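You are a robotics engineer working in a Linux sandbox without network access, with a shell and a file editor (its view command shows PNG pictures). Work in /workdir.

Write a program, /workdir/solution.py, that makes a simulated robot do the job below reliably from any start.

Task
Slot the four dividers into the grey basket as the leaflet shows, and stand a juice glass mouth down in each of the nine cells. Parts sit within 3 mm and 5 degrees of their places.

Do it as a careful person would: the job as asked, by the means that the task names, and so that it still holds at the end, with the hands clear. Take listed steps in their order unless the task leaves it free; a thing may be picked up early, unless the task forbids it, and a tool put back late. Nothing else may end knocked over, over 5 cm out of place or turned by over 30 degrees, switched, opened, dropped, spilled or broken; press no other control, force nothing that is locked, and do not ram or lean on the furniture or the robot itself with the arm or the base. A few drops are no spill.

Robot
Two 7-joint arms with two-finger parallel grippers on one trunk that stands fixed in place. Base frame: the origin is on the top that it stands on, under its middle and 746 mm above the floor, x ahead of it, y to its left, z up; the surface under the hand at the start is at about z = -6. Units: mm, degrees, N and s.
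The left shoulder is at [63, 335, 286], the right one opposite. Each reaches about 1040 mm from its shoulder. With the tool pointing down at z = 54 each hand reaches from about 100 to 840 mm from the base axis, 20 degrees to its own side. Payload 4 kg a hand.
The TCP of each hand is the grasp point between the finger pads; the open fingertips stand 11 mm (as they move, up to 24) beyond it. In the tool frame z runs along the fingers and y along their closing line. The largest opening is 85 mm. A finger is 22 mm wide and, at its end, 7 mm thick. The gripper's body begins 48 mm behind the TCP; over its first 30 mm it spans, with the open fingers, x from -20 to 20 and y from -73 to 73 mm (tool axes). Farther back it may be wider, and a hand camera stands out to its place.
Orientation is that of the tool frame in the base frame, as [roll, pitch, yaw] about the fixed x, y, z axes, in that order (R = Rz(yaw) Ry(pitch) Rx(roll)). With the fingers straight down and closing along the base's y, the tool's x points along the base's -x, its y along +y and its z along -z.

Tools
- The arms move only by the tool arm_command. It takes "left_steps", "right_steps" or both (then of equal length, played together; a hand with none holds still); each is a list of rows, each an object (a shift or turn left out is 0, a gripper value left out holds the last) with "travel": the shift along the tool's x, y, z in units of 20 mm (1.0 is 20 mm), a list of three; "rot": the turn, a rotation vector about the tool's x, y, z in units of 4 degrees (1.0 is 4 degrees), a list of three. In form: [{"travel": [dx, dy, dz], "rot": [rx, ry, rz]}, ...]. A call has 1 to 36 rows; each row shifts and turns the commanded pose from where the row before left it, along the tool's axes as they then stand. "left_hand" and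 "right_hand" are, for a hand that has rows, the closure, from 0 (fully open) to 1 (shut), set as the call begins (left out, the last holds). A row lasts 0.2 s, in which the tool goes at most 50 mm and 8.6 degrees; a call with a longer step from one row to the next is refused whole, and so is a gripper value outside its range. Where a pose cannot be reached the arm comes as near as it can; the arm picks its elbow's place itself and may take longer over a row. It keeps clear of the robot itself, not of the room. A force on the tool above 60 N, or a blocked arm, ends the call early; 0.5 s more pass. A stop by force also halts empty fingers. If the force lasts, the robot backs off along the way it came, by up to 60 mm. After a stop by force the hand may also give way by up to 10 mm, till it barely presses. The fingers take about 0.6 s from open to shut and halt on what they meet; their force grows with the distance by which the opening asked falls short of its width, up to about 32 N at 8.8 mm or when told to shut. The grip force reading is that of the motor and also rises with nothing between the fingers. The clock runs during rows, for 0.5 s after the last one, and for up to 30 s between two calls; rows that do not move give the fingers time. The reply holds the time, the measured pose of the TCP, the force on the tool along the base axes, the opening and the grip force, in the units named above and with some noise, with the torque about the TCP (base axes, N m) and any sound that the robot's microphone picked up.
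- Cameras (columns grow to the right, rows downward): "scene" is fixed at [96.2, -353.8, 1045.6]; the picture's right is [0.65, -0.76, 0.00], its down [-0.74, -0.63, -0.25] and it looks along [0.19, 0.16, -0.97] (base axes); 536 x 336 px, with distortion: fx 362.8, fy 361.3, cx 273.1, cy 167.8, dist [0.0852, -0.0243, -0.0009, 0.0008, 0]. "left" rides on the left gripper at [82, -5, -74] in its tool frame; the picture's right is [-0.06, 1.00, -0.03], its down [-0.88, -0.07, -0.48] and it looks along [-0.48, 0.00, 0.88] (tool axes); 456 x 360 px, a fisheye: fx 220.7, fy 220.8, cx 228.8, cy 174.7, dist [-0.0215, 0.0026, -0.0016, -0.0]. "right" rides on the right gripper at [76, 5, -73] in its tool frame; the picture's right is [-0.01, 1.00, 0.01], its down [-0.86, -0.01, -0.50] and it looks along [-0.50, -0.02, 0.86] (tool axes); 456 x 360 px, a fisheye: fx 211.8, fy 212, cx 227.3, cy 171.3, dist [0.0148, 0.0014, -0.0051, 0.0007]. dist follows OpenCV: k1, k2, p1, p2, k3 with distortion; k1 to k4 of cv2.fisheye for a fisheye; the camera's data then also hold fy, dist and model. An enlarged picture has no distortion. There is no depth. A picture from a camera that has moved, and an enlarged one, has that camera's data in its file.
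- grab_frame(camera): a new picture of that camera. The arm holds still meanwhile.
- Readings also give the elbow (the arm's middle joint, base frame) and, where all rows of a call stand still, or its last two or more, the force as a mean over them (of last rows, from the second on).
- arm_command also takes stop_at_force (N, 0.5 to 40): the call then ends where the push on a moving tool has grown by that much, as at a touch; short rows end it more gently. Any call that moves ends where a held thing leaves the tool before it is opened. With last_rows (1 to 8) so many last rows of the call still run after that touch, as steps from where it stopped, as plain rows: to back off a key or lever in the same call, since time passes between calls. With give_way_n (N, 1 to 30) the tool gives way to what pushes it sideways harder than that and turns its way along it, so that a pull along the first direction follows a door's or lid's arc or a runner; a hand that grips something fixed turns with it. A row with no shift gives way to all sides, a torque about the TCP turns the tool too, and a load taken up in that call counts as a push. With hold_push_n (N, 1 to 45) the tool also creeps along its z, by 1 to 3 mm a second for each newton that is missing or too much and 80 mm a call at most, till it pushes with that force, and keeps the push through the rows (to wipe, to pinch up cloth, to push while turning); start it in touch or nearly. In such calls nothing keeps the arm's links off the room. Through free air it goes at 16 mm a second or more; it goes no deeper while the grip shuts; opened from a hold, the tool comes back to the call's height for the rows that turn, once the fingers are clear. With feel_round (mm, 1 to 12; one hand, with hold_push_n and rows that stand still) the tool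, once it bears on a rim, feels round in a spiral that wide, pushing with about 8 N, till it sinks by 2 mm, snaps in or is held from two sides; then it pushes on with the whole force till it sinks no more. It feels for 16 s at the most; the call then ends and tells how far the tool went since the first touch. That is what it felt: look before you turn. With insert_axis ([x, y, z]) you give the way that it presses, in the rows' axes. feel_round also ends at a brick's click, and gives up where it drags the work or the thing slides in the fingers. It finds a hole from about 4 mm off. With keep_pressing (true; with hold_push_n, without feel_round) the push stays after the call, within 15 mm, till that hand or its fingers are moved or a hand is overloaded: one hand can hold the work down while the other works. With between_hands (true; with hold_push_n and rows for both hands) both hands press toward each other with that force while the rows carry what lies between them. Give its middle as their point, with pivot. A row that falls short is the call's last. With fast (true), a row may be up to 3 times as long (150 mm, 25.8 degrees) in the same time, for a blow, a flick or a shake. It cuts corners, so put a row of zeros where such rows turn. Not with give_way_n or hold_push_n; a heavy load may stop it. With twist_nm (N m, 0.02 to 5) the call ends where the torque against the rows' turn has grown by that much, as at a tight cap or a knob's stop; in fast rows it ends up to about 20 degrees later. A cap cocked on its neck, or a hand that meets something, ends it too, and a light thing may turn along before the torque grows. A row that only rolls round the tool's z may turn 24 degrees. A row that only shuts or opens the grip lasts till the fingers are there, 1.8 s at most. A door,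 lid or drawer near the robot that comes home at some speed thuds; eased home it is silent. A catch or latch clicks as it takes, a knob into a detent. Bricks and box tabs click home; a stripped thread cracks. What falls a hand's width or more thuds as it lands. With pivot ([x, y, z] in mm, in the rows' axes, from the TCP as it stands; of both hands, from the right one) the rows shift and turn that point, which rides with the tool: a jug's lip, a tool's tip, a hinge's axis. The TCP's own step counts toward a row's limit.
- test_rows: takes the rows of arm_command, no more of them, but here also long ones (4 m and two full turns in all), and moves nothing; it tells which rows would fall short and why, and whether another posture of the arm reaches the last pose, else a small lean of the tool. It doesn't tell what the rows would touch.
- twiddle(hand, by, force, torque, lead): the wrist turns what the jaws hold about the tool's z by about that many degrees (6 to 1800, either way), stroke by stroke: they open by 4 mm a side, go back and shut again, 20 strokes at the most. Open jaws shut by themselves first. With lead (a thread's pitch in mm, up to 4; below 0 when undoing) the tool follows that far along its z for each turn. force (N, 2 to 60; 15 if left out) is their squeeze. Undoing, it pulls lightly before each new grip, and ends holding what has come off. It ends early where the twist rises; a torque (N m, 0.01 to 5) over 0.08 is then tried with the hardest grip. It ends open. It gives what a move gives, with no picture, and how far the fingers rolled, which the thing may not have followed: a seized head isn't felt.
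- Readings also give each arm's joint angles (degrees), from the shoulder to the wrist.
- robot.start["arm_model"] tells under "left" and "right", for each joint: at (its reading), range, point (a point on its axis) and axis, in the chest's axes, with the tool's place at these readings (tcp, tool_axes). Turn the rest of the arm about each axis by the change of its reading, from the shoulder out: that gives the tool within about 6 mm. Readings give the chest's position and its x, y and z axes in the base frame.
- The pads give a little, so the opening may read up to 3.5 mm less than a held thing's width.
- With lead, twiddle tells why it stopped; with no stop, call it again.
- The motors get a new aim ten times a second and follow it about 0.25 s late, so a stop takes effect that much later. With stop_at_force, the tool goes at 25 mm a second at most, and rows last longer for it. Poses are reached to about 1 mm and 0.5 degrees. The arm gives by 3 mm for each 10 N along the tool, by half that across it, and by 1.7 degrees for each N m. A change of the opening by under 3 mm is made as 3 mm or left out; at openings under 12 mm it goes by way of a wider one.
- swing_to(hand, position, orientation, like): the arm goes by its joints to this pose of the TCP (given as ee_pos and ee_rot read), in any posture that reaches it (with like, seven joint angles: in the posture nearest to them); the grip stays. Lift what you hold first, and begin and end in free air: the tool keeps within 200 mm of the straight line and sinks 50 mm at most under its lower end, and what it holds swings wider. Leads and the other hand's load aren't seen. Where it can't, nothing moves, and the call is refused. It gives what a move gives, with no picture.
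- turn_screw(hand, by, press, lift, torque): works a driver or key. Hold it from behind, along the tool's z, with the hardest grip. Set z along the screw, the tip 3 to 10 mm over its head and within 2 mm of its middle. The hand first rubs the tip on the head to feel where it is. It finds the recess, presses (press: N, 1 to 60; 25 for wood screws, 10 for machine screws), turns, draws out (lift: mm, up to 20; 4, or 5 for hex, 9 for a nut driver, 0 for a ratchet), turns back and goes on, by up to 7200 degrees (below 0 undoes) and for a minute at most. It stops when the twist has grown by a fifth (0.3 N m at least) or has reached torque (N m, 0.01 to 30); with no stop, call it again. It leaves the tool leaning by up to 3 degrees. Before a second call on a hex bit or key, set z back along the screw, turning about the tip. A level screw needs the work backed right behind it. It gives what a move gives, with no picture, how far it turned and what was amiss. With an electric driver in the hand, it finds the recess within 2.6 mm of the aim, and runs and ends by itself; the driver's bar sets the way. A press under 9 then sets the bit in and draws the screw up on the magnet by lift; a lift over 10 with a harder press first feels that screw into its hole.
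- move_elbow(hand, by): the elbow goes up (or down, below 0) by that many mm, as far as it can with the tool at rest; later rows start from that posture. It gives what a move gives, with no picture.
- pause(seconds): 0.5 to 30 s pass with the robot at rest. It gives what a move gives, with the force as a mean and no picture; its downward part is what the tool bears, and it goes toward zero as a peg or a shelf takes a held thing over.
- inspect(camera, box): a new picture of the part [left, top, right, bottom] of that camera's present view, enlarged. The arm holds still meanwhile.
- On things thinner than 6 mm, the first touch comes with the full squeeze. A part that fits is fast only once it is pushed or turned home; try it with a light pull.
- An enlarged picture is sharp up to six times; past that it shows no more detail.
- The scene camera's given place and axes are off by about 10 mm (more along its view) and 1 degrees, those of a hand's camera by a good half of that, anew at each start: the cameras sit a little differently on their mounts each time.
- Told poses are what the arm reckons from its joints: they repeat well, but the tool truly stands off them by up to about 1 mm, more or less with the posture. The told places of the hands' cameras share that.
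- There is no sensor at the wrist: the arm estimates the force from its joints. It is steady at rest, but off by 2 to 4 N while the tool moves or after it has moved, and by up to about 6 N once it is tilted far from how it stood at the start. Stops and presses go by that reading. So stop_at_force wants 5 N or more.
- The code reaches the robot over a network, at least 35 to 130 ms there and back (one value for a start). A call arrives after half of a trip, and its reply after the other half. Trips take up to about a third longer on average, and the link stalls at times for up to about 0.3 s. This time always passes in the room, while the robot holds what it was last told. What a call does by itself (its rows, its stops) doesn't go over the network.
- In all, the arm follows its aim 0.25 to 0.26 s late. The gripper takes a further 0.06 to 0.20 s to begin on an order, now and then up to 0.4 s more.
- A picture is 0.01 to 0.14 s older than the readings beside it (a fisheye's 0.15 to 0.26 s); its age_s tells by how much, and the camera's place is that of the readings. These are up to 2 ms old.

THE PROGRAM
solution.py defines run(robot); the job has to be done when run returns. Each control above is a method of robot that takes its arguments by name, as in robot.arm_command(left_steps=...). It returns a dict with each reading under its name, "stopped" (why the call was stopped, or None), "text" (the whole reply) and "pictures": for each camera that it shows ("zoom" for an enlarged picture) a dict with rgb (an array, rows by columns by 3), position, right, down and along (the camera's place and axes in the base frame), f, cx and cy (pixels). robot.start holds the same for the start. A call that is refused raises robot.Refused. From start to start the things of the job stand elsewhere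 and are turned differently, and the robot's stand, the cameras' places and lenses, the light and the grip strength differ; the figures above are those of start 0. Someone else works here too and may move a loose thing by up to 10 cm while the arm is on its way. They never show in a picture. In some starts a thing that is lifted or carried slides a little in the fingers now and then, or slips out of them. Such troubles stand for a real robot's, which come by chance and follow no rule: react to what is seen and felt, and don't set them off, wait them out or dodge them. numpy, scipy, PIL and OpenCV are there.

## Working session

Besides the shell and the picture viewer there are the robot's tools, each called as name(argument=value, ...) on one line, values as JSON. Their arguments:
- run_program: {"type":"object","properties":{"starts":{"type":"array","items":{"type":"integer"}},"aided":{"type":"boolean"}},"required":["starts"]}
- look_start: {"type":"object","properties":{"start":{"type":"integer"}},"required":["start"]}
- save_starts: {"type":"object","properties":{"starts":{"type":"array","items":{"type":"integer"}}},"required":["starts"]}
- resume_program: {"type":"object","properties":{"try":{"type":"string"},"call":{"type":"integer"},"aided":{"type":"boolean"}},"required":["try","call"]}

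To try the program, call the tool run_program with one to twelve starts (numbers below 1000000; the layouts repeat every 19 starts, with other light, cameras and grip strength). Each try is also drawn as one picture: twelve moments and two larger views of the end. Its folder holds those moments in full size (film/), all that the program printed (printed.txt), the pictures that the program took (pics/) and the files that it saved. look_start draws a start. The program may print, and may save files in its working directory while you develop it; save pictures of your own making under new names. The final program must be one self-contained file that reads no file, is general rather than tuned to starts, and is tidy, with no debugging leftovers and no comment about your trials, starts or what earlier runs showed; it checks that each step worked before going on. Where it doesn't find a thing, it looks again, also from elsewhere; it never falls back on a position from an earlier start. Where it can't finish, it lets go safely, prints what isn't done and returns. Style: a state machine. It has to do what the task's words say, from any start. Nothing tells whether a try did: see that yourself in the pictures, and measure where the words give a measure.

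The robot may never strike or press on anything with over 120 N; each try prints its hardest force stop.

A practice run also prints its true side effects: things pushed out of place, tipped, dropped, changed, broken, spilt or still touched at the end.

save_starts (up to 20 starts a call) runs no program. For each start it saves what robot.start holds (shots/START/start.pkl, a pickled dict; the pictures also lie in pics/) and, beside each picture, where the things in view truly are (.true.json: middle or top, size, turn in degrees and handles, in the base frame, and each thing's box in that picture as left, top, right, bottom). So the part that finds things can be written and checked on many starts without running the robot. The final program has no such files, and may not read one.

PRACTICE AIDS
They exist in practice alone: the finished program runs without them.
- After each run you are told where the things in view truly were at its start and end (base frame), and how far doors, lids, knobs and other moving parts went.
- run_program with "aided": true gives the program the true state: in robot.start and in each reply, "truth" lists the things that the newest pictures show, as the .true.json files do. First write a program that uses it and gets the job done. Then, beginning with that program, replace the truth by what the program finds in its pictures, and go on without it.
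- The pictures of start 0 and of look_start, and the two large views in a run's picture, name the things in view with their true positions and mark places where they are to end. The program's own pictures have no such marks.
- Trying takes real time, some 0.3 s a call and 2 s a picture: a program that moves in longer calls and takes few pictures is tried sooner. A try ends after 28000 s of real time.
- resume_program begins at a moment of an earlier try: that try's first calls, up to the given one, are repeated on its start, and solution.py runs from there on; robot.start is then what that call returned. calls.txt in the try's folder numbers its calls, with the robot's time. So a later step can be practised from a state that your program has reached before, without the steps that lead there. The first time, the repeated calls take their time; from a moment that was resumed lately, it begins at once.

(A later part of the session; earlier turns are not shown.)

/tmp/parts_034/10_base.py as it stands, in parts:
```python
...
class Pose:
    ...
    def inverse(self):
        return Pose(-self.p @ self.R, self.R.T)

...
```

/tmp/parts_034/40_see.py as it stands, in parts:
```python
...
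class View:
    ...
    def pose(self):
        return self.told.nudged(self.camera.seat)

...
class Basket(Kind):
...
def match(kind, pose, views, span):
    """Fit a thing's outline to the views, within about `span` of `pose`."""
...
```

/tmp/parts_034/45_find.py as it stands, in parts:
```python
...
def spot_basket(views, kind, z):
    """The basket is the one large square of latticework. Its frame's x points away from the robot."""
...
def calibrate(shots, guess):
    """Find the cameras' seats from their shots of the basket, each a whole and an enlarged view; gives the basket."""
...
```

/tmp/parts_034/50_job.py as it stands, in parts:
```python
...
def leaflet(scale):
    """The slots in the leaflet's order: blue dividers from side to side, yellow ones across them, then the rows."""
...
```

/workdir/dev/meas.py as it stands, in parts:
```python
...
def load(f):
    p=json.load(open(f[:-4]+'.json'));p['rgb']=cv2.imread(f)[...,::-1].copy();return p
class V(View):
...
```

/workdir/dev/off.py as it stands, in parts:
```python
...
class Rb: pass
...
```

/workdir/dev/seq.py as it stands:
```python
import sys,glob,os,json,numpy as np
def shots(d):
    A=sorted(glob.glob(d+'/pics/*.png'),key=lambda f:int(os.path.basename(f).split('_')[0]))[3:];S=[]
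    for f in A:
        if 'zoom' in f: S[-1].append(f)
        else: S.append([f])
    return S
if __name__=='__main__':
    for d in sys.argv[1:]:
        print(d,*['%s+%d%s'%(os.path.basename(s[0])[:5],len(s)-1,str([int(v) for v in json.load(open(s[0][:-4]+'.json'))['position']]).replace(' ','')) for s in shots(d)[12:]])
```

View /tmp/ends.png

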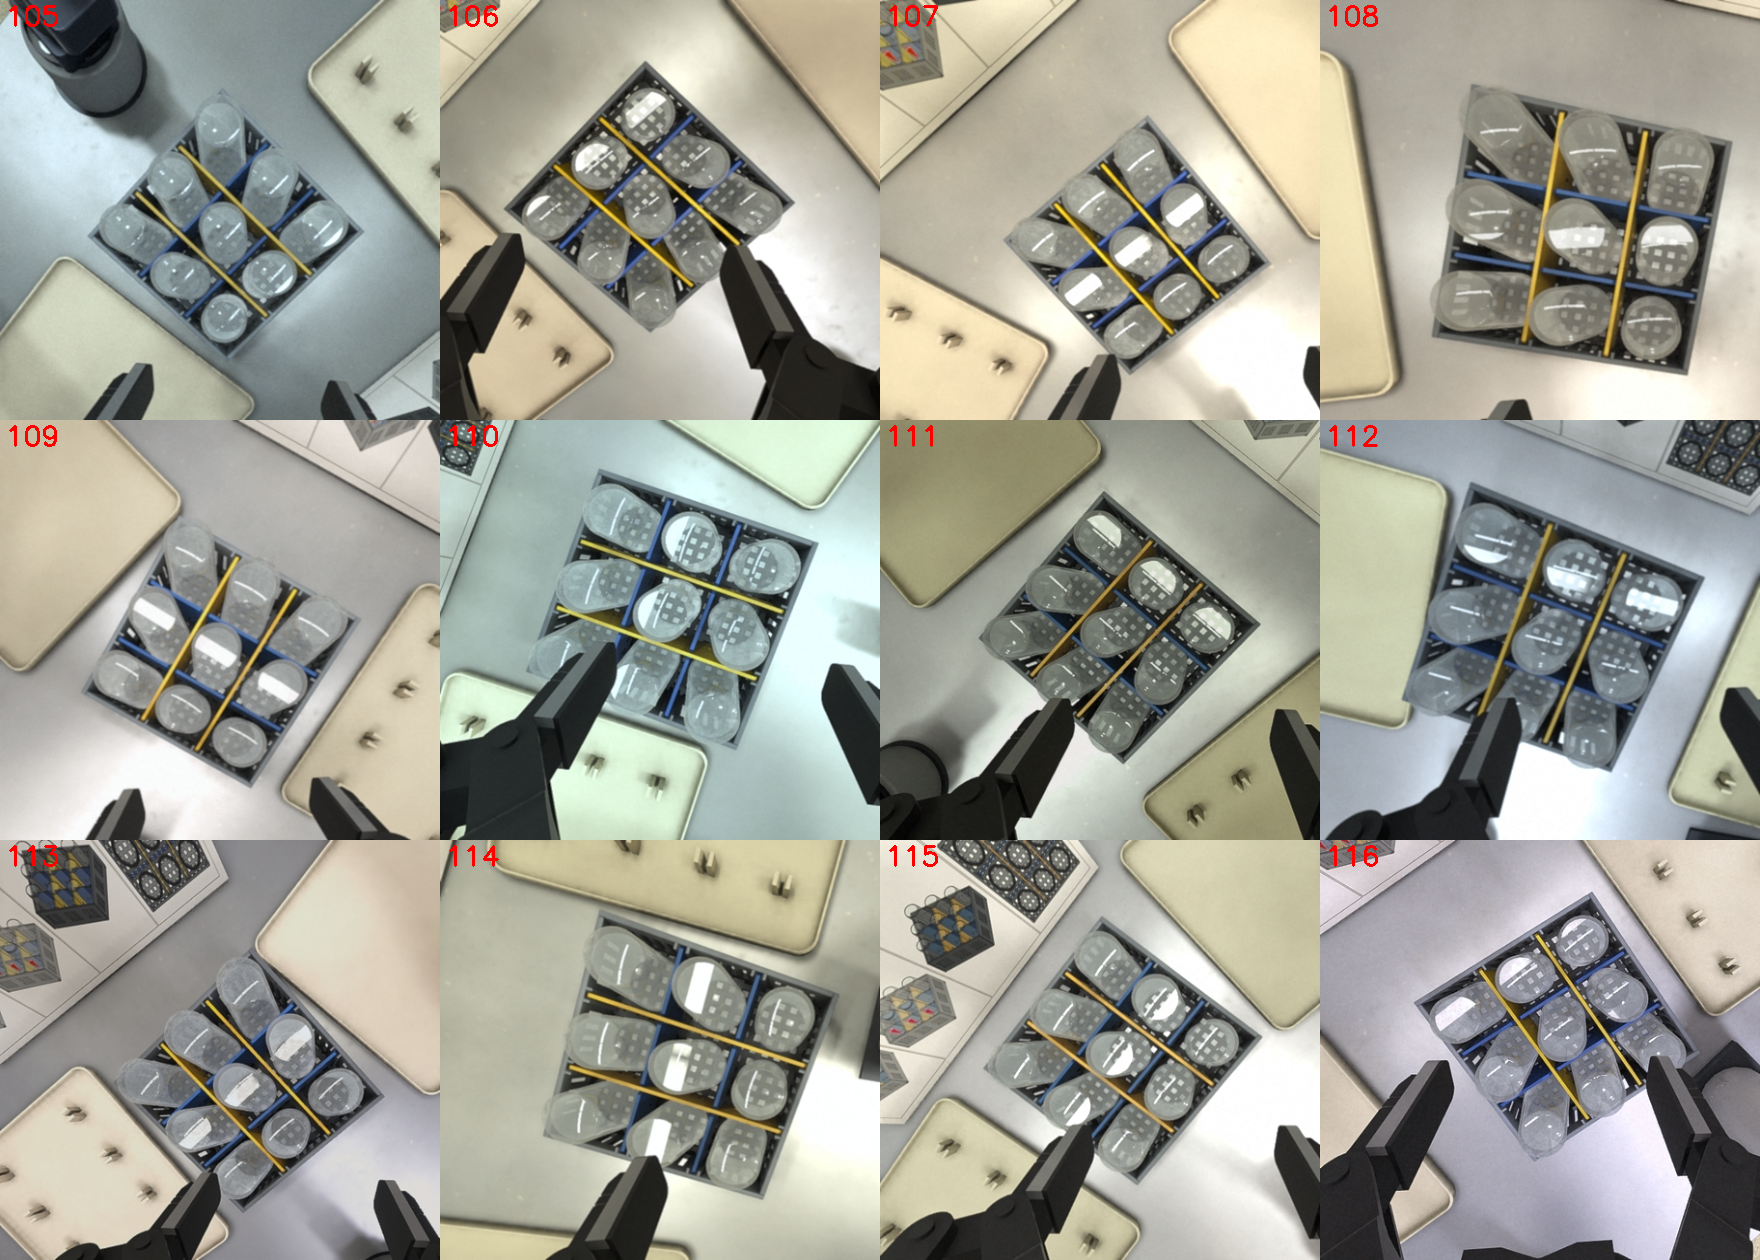

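run_program(starts=[117,118,119,120,121,122,123])

```text
start 117: the program ran to its end; ended at 1022 s after 585 calls; force stops 0; side effects: none; picture: runs/035_start117/film.png
truly, at the start (base frame, mm): glass basket middle [354.0, -45.0, 18.0], turned -94.0 degrees; long divider middle [276.0, 223.0, 19.0], turned 88.0 degrees; long divider middle [357.0, 206.0, 19.0], turned 92.0 degrees; cross divider middle [408.0, 219.0, 19.0], turned 88.0 degrees; cross divider middle [474.0, 217.0, 19.0], turned 88.0 degrees; juice glass middle [453.0, -284.0, 35.0], turned -109.0 degrees; juice glass middle [479.0, -372.0, 35.0], turned -131.0 degrees; juice glass middle [490.0, -454.0, 35.0], turned -42.0 degrees; juice glass middle [388.0, -269.0, 35.0], turned -71.0 degrees; juice glass middle [396.0, -353.0, 35.0], turned 91.0 degrees; juice glass middle [425.0, -429.0, 35.0], turned 80.0 degrees; juice glass middle [275.0, -274.0, 35.0], turned -4.0 degrees; juice glass middle [294.0, -352.0, 35.0], turned 44.0 degrees; juice glass middle [298.0, -476.0, 35.0], turned 134.0 degrees; draining tray middle [395.0, -364.0, -1.0], turned -83.0 degrees; divider tray middle [375.0, 220.0, 2.0], turned -92.0 degrees
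truly, at the end (base frame, mm): 
confirm: the juice glass is not where it was
Done: all dividers and glasses are in their places.

start 118: the program ran to its end; ended at 960 s after 550 calls; force stops 0; side effects: none; picture: runs/035_start118/film.png
truly, at the start (base frame, mm): glass basket middle [315.0, -12.0, 20.0], turned -93.0 degrees; long divider middle [479.0, 280.0, 21.0], turned -88.0 degrees; long divider middle [395.0, 275.0, 21.0], turned -85.0 degrees; cross divider middle [337.0, 274.0, 21.0], turned -88.0 degrees; cross divider middle [265.0, 271.0, 21.0], turned -88.0 degrees; juice glass middle [472.0, -218.0, 38.0], turned -63.0 degrees; juice glass middle [516.0, -271.0, 38.0], turned 106.0 degrees; juice glass middle [513.0, -348.0, 38.0], turned 20.0 degrees; juice glass middle [365.0, -228.0, 38.0], turned 169.0 degrees; juice glass middle [383.0, -315.0, 38.0], turned -11.0 degrees; juice glass middle [398.0, -404.0, 38.0], turned -63.0 degrees; juice glass middle [292.0, -245.0, 38.0], turned -170.0 degrees; juice glass middle [276.0, -322.0, 38.0], turned 166.0 degrees; juice glass middle [333.0, -397.0, 38.0], turned 176.0 degrees; glass basket leaflet middle [667.0, -24.0, 123.0], turned -88.0 degrees; divider tray middle [372.0, 276.0, 3.0], turned -88.0 degrees
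truly, at the end (base frame, mm): 
Done: all dividers and glasses are in their places.

start 119: the program ran to its end; ended at 1088 s after 575 calls; force stops 0; side effects: none; picture: runs/035_start119/film.png
truly, at the start (base frame, mm): glass basket middle [264.0, -64.0, 26.0], turned -97.0 degrees; long divider middle [228.0, 252.0, 27.0], turned -70.0 degrees; long divider middle [295.0, 255.0, 27.0], turned 87.0 degrees; cross divider middle [367.0, 251.0, 27.0], turned 87.0 degrees; cross divider middle [440.0, 247.0, 27.0], turned 87.0 degrees; juice glass middle [405.0, -269.0, 44.0], turned 121.0 degrees; juice glass middle [394.0, -344.0, 44.0], turned 144.0 degrees; juice glass middle [362.0, -407.0, 44.0], turned 65.0 degrees; juice glass middle [315.0, -232.0, 44.0], turned -9.0 degrees; juice glass middle [291.0, -299.0, 44.0], turned 38.0 degrees; juice glass middle [263.0, -390.0, 44.0], turned 140.0 degrees; juice glass middle [231.0, -224.0, 44.0], turned 92.0 degrees; juice glass middle [181.0, -298.0, 44.0], turned -176.0 degrees; juice glass middle [171.0, -390.0, 44.0], turned 39.0 degrees; glass basket leaflet middle [629.0, -117.0, 124.0], turned -104.0 degrees; draining tray middle [286.0, -326.0, 4.0], turned -100.0 degrees
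truly, at the end (base frame, mm): 
grasp: the juice glass is not under the fingers
search: the right arm finds no safe way to [ 163. -326.  220.]
Done: all dividers and glasses are in their places.

start 120: the program ran to its end; ended at 883 s after 548 calls; force stops 0; side effects: none; picture: runs/035_start120/film.png
truly, at the start (base frame, mm): glass basket middle [341.0, -65.0, 18.0], turned -105.0 degrees; long divider middle [382.0, 189.0, 19.0], turned -101.0 degrees; long divider middle [463.0, 187.0, 19.0], turned 91.0 degrees; cross divider middle [316.0, 192.0, 19.0], turned -92.0 degrees; cross divider middle [250.0, 195.0, 19.0], turned 88.0 degrees; juice glass middle [434.0, -277.0, 35.0], turned -33.0 degrees; juice glass middle [455.0, -334.0, 35.0], turned -138.0 degrees; juice glass middle [467.0, -443.0, 35.0], turned -36.0 degrees; juice glass middle [336.0, -267.0, 35.0], turned 7.0 degrees; juice glass middle [363.0, -342.0, 35.0], turned -115.0 degrees; juice glass middle [386.0, -424.0, 35.0], turned -15.0 degrees; juice glass middle [256.0, -283.0, 35.0], turned -113.0 degrees; juice glass middle [274.0, -380.0, 35.0], turned 148.0 degrees; juice glass middle [287.0, -470.0, 35.0], turned -48.0 degrees; glass basket leaflet middle [672.0, -82.0, 119.0], turned -82.0 degrees; divider tray middle [349.0, 191.0, 2.0], turned -92.0 degrees
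truly, at the end (base frame, mm): 
Done: all dividers and glasses are in their places.

start 121: the program ran to its end; ended at 939 s after 547 calls; force stops 0; side effects: none; picture: runs/035_start121/film.png
truly, at the start (base frame, mm): glass basket middle [312.0, -30.0, 22.0], turned -61.0 degrees; long divider middle [216.0, 223.0, 23.0], turned 104.0 degrees; long divider middle [285.0, 240.0, 23.0], turned 104.0 degrees; cross divider middle [368.0, 262.0, 23.0], turned 126.0 degrees; cross divider middle [422.0, 274.0, 23.0], turned 104.0 degrees; juice glass middle [428.0, -220.0, 39.0], turned -5.0 degrees; juice glass middle [443.0, -300.0, 39.0], turned 73.0 degrees; juice glass middle [443.0, -383.0, 39.0], turned 34.0 degrees; juice glass middle [314.0, -257.0, 39.0], turned -23.0 degrees; juice glass middle [314.0, -340.0, 39.0], turned 7.0 degrees; juice glass middle [337.0, -418.0, 39.0], turned 133.0 degrees; juice glass middle [237.0, -265.0, 39.0], turned -179.0 degrees; juice glass middle [223.0, -327.0, 39.0], turned 81.0 degrees; juice glass middle [227.0, -417.0, 39.0], turned 39.0 degrees; draining tray middle [334.0, -321.0, 1.0], turned -84.0 degrees; glass basket leaflet middle [624.0, -1.0, 128.0], turned -86.0 degrees
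truly, at the end (base frame, mm): glass basket middle [312.0, -30.0, 22.0], turned -61.0 degrees; long divider middle [284.0, -45.0, 25.0], turned 119.0 degrees; long divider middle [340.0, -14.0, 25.0], turned 119.0 degrees; cross divider middle [296.0, -2.0, 25.0], turned 29.0 degrees; cross divider middle [328.0, -58.0, 25.0], turned 29.0 degrees; juice glass middle [337.0, 56.0, 41.0], turned 46.0 degrees; juice glass middle [399.0, -55.0, 41.0], turned 102.0 degrees; juice glass middle [369.0, 1.0, 41.0], turned 175.0 degrees; juice glass middle [312.0, -30.0, 41.0], turned 51.0 degrees; juice glass middle [282.0, 26.0, 41.0], turned 58.0 degrees; juice glass middle [344.0, -86.0, 41.0], turned -108.0 degrees; juice glass middle [288.0, -117.0, 41.0], turned -173.0 degrees; juice glass middle [225.0, -5.0, 41.0], turned 154.0 degrees; juice glass middle [256.0, -61.0, 41.0], turned 112.0 degrees; divider tray middle [319.0, 249.0, 5.0], turned -76.0 degrees; draining tray middle [334.0, -321.0, 1.0], turned -84.0 degrees
Done: all dividers and glasses are in their places.

start 122: the program ran to its end; ended at 1050 s after 597 calls; force stops 0; side effects: none; picture: runs/035_start122/film.png
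truly, at the start (base frame, mm): glass basket middle [328.0, -62.0, 24.0], turned -97.0 degrees; long divider middle [230.0, 305.0, 25.0], turned 73.0 degrees; long divider middle [294.0, 281.0, 25.0], turned 77.0 degrees; cross divider middle [370.0, 262.0, 25.0], turned 73.0 degrees; cross divider middle [452.0, 232.0, 25.0], turned 72.0 degrees; juice glass middle [376.0, -261.0, 42.0], turned -177.0 degrees; juice glass middle [388.0, -340.0, 42.0], turned -124.0 degrees; juice glass middle [381.0, -413.0, 42.0], turned 160.0 degrees; juice glass middle [295.0, -261.0, 42.0], turned 10.0 degrees; juice glass middle [280.0, -351.0, 42.0], turned -136.0 degrees; juice glass middle [271.0, -417.0, 42.0], turned -5.0 degrees; juice glass middle [217.0, -260.0, 42.0], turned -64.0 degrees; juice glass middle [181.0, -329.0, 42.0], turned 138.0 degrees; juice glass middle [198.0, -436.0, 42.0], turned 138.0 degrees; glass basket leaflet middle [611.0, -47.0, 119.0], turned -97.0 degrees; draining tray middle [296.0, -341.0, 2.0], turned -89.0 degrees
truly, at the end (base frame, mm): 
Done: all dividers and glasses are in their places.

start 123: the program ran to its end; ended at 972 s after 542 calls; force stops 0; side effects: none; picture: runs/035_start123/film.png
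truly, at the start (base frame, mm): glass basket middle [324.0, -47.0, 25.0], turned -96.0 degrees; long divider middle [177.0, 232.0, 26.0], turned 90.0 degrees; long divider middle [265.0, 210.0, 26.0], turned 91.0 degrees; cross divider middle [322.0, 232.0, 26.0], turned 90.0 degrees; cross divider middle [406.0, 241.0, 26.0], turned 89.0 degrees; juice glass middle [390.0, -242.0, 42.0], turned 106.0 degrees; juice glass middle [396.0, -319.0, 42.0], turned 142.0 degrees; juice glass middle [365.0, -400.0, 42.0], turned -24.0 degrees; juice glass middle [278.0, -236.0, 42.0], turned -41.0 degrees; juice glass middle [294.0, -299.0, 42.0], turned -130.0 degrees; juice glass middle [281.0, -407.0, 42.0], turned 38.0 degrees; juice glass middle [213.0, -238.0, 42.0], turned -7.0 degrees; juice glass middle [177.0, -310.0, 42.0], turned 95.0 degrees; juice glass middle [190.0, -421.0, 42.0], turned 77.0 degrees; glass basket leaflet middle [610.0, -79.0, 119.0], turned -92.0 degrees; draining tray middle [291.0, -322.0, 3.0], turned -89.0 degrees
truly, at the end (base frame, mm): 
Done: all dividers and glasses are in their places.
```

```bash
cd /workdir && python3 dev/seq.py runs/034_start115 runs/034_start109
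```

```text
runs/034_start115 099_r+1[365,51,236] 106_r+1[363,29,265] 111_r+4[348,-195,317] 118_r+4[448,-277,316] 129_l+4[416,379,319] 137_l+4[335,279,318] 147_l+2[315,342,263] 152_l+0[315,341,193] 162_l+2[408,52,240] 174_l+3[407,52,266] 184_l+2[226,278,263] 189_l+0[227,278,193] 197_l+2[350,-16,240] 209_l+3[351,-17,266] 215_l+1[341,77,294] 219_l+1[417,-30,293] 227_l+2[433,401,206] 232_l+0[432,402,173] 242_l+2[441,-6,223] 261_l+4[469,399,318] 270_l+4[416,274,318] 278_l+1[318,45,293] 282_l+1[435,-8,293] 288_l+2[433,401,206] 293_l+0[432,401,173] 303_l+2[443,-6,222] 317_l+3[444,-6,207] 328_l+2[362,390,206] 333_l+0[362,391,173] 343_l+2[438,57,222] 357_l+3[438,57,211] 364_l+1[431,57,293] 368_l+1[324,-20,293] 375_l+1[547,-285,246] 379_l+0[546,-285,213] 388_l+2[490,-32,262] 397_l+2[491,-33,247] 406_l+1[521,-367,251] 410_l+0[519,-367,220] 420_l+2[447,6,269] 429_l+2[447,6,255] 436_l+1[468,-233,245] 440_l+0[467,-233,213] 449_l+2[449,53,262] 458_l+2[448,52,246] 473_l+1[363,-203,245] 477_l+0[362,-204,214] 485_l+2[341,-57,262] 494_l+2[342,-57,247] 505_l+1[440,-244,246] 509_l+0[439,-245,214] 522_r+4[340,-196,317] 530_r+4[440,-278,317] 540_r+1[402,-257,248] 544_r+0[403,-257,217] 553_r+2[391,11,266] 562_r+2[391,13,251] 570_r+1[357,-378,243] 574_r+0[359,-378,211] 583_r+2[399,64,260] 593_r+2[398,65,245] 601_r+1[369,-209,232] 605_r+0[369,-209,201] 613_r+2[375,-61,249] 622_r+2[375,-60,234] 630_r+1[340,-293,243] 634_r+0[340,-293,212] 643_r+2[342,-4,261] 652_r+2[342,-5,246] 660_r+1[278,-361,244] 664_r+0[279,-362,211] 673_r+2[335,58,260] 683_r+2[335,59,246] 689_r+1[414,77,292] 693_r+1[333,-23,292]
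runs/034_start109 100_r+1[327,43,236] 104_r+1[338,23,266] 109_r+4[355,-249,318] 116_r+4[439,-346,319] 126_r+2[333,-305,267] 131_r+0[334,-305,196] 140_r+2[377,-23,246] 152_r+3[376,-24,270] 162_r+2[260,-298,266] 167_r+0[259,-299,197] 175_r+2[310,-18,246] 188_r+3[310,-19,270] 194_r+1[395,45,294] 198_r+1[295,-42,294] 205_r+2[478,-358,209] 210_r+0[478,-359,177] 218_r+2[401,-27,229] 232_r+3[401,-28,210] 243_r+2[369,-364,209] 248_r+0[369,-364,176] 258_r+2[408,39,229] 272_r+3[408,38,210] 279_r+1[314,70,294] 283_r+1[371,-47,294] 291_l+4[438,320,318] 298_l+4[364,213,317] 309_l+1[576,353,246] 313_l+0[575,352,215] 321_l+2[378,-103,266] 331_l+2[379,-102,250] 338_l+1[529,255,251] 342_l+0[529,254,221] 350_l+2[402,-22,271] 360_l+2[401,-23,255] 367_l+1[505,161,246] 371_l+0[504,161,215] 380_l+2[437,32,265] 390_l+2[436,32,254] 400_l+1[409,423,247] 404_l+0[408,423,215] 414_l+2[376,-70,266] 423_l+2[376,-70,249] 432_l+1[385,334,247] 436_l+0[385,334,215] 445_l+2[374,28,267] 454_l+2[374,28,248] 463_l+1[407,241,253] 467_l+0[408,241,221] 475_l+2[366,83,271] 484_l+2[366,83,254] 491_l+1[350,465,247] 495_l+0[349,465,215] 507_l+2[308,-47,267] 516_l+2[309,-48,249] 521_l+1[289,37,292] 525_l+1[396,-36,293] 532_l+1[330,-6,220] 536_l+0[331,-6,189] 544_l+2[332,-7,238] 553_l+2[332,-8,220] 562_l+1[306,343,247] 566_l+0[306,344,215] 576_l+2[308,33,265] 585_l+2[307,33,249] 592_l+1[306,297,246] 596_l+0[307,297,215] 604_l+2[314,101,266] 614_l+2[313,100,249] 619_l+1[401,27,293] 623_l+1[283,-27,293]
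```

```bash
cd /workdir && python3 dev/meas.py '035*' | sort; cmp solution.py /tmp/solution_034.py && cmp solution.py runs/035_start123/solution.py && echo same; for d in runs/035_*; do echo $d picks $(grep -c test_rows $d/calls.txt); done; python3 - <<'E'
import numpy as np
c,s=np.cos(np.radians(29)),np.sin(np.radians(29))
P=np.array([[284,-45],[340,-14],[296,-2],[328,-58],[337,56],[399,-55],[369,1],[312,-30],[282,26],[344,-86],[288,-117],[225,-5],[256,-61]])-[312,-30]
L=P@np.array([[c,-s],[s,c]]);h=63.5*1.005/2
print('121, true places:',np.linalg.norm(L-np.round(L/h)*h,axis=1).round(1))
E
```

```text
035_start117 OK   fit 0.91 moved 1.2 | 0.0/z+1/0.1° 0.1/z+1/0.0° 0.6/z-0/0.2° 0.8/z-1/0.0° 1.2 0.7 0.3 0.5 0.8 1.1 0.6 0.5 0.6
035_start118 OK   fit 0.89 moved 0.6 | 0.1/z+2/0.0° 0.1/z+2/0.1° 0.9/z-1/0.1° 0.1/z-1/0.1° 0.8 0.7 0.7 0.3 0.7 0.5 0.6 0.8 0.9
035_start119 OK   fit 0.82 moved 0.4 | 0.4/z+1/0.0° 0.1/z+1/0.1° 0.2/z-1/0.0° 0.9/z+1/0.1° 0.2 0.9 0.9 0.8 0.7 0.4 0.2 0.3 0.5
035_start120 OK   fit 0.87 moved 0.6 | 0.2/z+1/0.0° 0.3/z+1/0.0° 0.6/z+0/0.1° 0.4/z-1/0.1° 0.6 1.2 1.0 0.9 0.7 0.5 0.9 0.6 0.7
035_start121 OK   fit 0.82 moved 1.0 | 0.2/z+1/0.1° 0.4/z+1/0.0° 0.8/z-1/0.3° 0.7/z-1/0.2° 0.5 0.8 0.9 0.8 0.2 0.4 0.7 0.8 0.4
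035_start122 OK   fit 0.64 moved 1.3 | 0.2/z+2/0.2° 0.5/z+3/0.2° 0.8/z-1/0.1° 0.4/z-0/0.0° 1.0 1.5 0.5 0.5 1.1 0.9 1.1 0.7 0.2
035_start123 OK   fit 0.79 moved 1.5 | 0.1/z+1/0.1° 0.5/z+1/0.0° 1.4/z-1/0.1° 0.8/z-0/0.1° 0.7 0.5 0.8 0.6 0.8 0.4 0.5 1.2 0.6
same
runs/035_start117 picks 14
runs/035_start118 picks 13
runs/035_start119 picks 14
runs/035_start120 picks 13
runs/035_start121 picks 13
runs/035_start122 picks 14
runs/035_start123 picks 13
121, true places: [0.5 0.5 0.5 0.5 0.8 0.3 1.2 0.  1.  1.1 0.9 0.3 0.2]
```

View /tmp/ends.png

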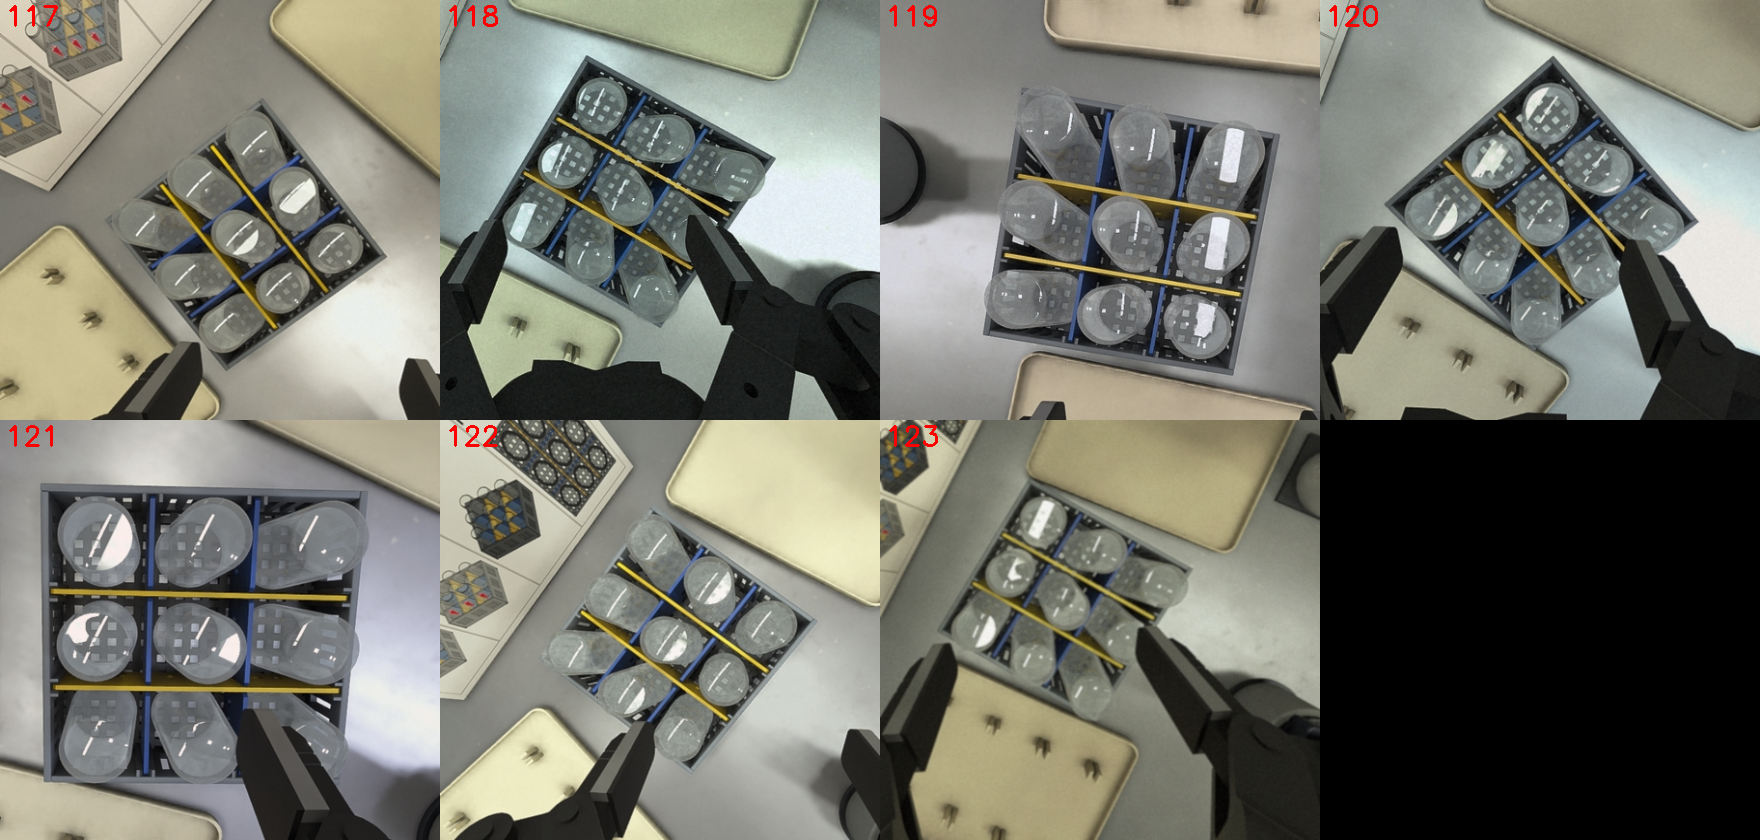

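```bash
cd /workdir && python3 dev/seq.py runs/035_start122; cat > /tmp/m122.py <<'E'
import sys;sys.path+=['/workdir/dev']
from meas import *
import seq
for d in('runs/035_start122','runs/035_start121'):
    S=seq.shots(d);C={}
    for k in('left','right'):
        cam=C[k]=Rb();cam.seat=np.zeros(6);cam.casts={};cam.arm=Rb();cam.arm.pose=None
    shot=lambda s:[V(C[s[0].split('_')[-1][:-4]],load(g)) for g in s]
    cal=list(itertools.takewhile(lambda s:len(s)==2,S[2:]));shots=[shot(s) for s in cal]
    b=calibrate(shots,spot_basket([s[0] for s in shots],Basket(1.0),54));K=b.kind;rest=S[2+len(cal):]
    pairs=[(x,y) for x,y in zip(rest,rest[1:]) if len(x)==len(y)==2 and all(load(s[0])['position'][2]>280 for s in(x,y))]
    for n,pr in enumerate(pairs):
        views=[shot(s)[1] for s in pr]
        for v in views:
            t=max((match(K,b.pose,[v],sp) for sp in((2,2,1.5,0,0,.4),(7,7,1.5,0,0,3))),key=lambda t:t.fit);v.told=t.pose.inverse()@v.told
        T=[(sl,match(sl.kind,sl.pose,views,sl.kind.seated_span)) for sl in leaflet(K.scale)[:4 if n else 2]]
        print(d[-3:],os.path.basename(pr[0][0]),*['z%+.1f(f%.2f)'%((sl.pose.inverse()@t.pose.p)[2],t.fit) for sl,t in T])
E
python3 /tmp/m122.py
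```

```text
runs/035_start122 092_r+1[315,-44,234] 098_r+1[320,-60,264] 103_r+4[254,-276,313] 110_r+4[334,-378,313] 121_l+4[420,305,317] 129_l+4[320,224,316] 140_l+2[301,297,262] 145_l+0[302,298,192] 155_l+2[367,-46,242] 167_l+3[368,-47,266] 189_r+2[241,363,203] 194_r+0[243,363,174] 205_r+2[293,-118,223] 216_r+3[293,-117,207] 224_r+1[304,2,288] 228_r+1[357,-117,289] 237_r+2[465,290,203] 243_r+0[465,291,171] 252_r+2[263,-93,222] 266_r+3[263,-92,208] 275_r+2[382,320,203] 281_r+0[382,321,172] 291_r+2[391,-30,223] 305_r+3[392,-30,205] 312_r+1[366,-4,289] 316_r+1[290,-109,289] 323_r+1[363,-372,244] 327_r+0[361,-371,211] 335_r+2[415,-163,261] 344_r+2[416,-164,245] 353_r+1[370,-453,243] 357_r+0[369,-452,211] 366_r+2[423,-98,261] 375_r+2[422,-97,248] 381_r+1[277,-18,289] 385_r+1[382,-95,289] 391_r+1[421,-100,244] 395_r+0[420,-100,213] 403_r+2[424,-98,261] 412_r+2[423,-98,245] 421_r+1[389,-280,249] 425_r+0[388,-280,216] 433_r+2[413,-23,268] 442_r+2[412,-23,250] 450_r+1[298,-283,249] 454_r+0[298,-283,216] 463_r+2[337,-143,267] 472_r+2[337,-142,250] 480_r+1[254,-384,243] 484_r+0[253,-383,211] 494_r+2[356,-89,262] 503_r+2[357,-90,245] 512_r+1[229,-421,243] 516_r+0[229,-420,210] 526_r+2[365,-23,262] 535_r+2[365,-24,244] 543_r+1[190,-292,242] 547_r+0[189,-291,211] 555_r+2[282,-149,262] 565_r+2[282,-149,245] 574_r+1[158,-426,242] 578_r+0[158,-424,210] 587_r+2[291,-82,262] 597_r+2[290,-82,245] 605_r+1[168,-349,248] 609_r+0[168,-348,216] 618_r+2[286,-2,268] 627_r+2[287,-2,250] 633_r+1[390,-32,288] 637_r+1[272,-83,288]
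122 224_right.png z+3.4(f0.78) z+1.4(f0.78)
122 312_right.png z+1.5(f0.82) z+1.8(f0.62) z+2.0(f0.60) z+2.2(f0.65)
122 381_right.png z+1.6(f0.60) z+1.4(f0.68) z-0.7(f0.78) z-0.2(f0.83)
122 633_right.png z+1.7(f0.56) z+2.7(f0.45) z-1.1(f0.76) z-0.2(f0.56)
121 209_left.png z+1.1(f0.96) z+0.9(f0.95)
121 296_left.png z+1.2(f0.80) z+0.9(f0.80) z+1.9(f0.62) z+0.9(f0.68)
121 584_right.png z+1.3(f0.55) z+1.1(f0.51) z-1.1(f0.75) z-1.2(f0.70)
```

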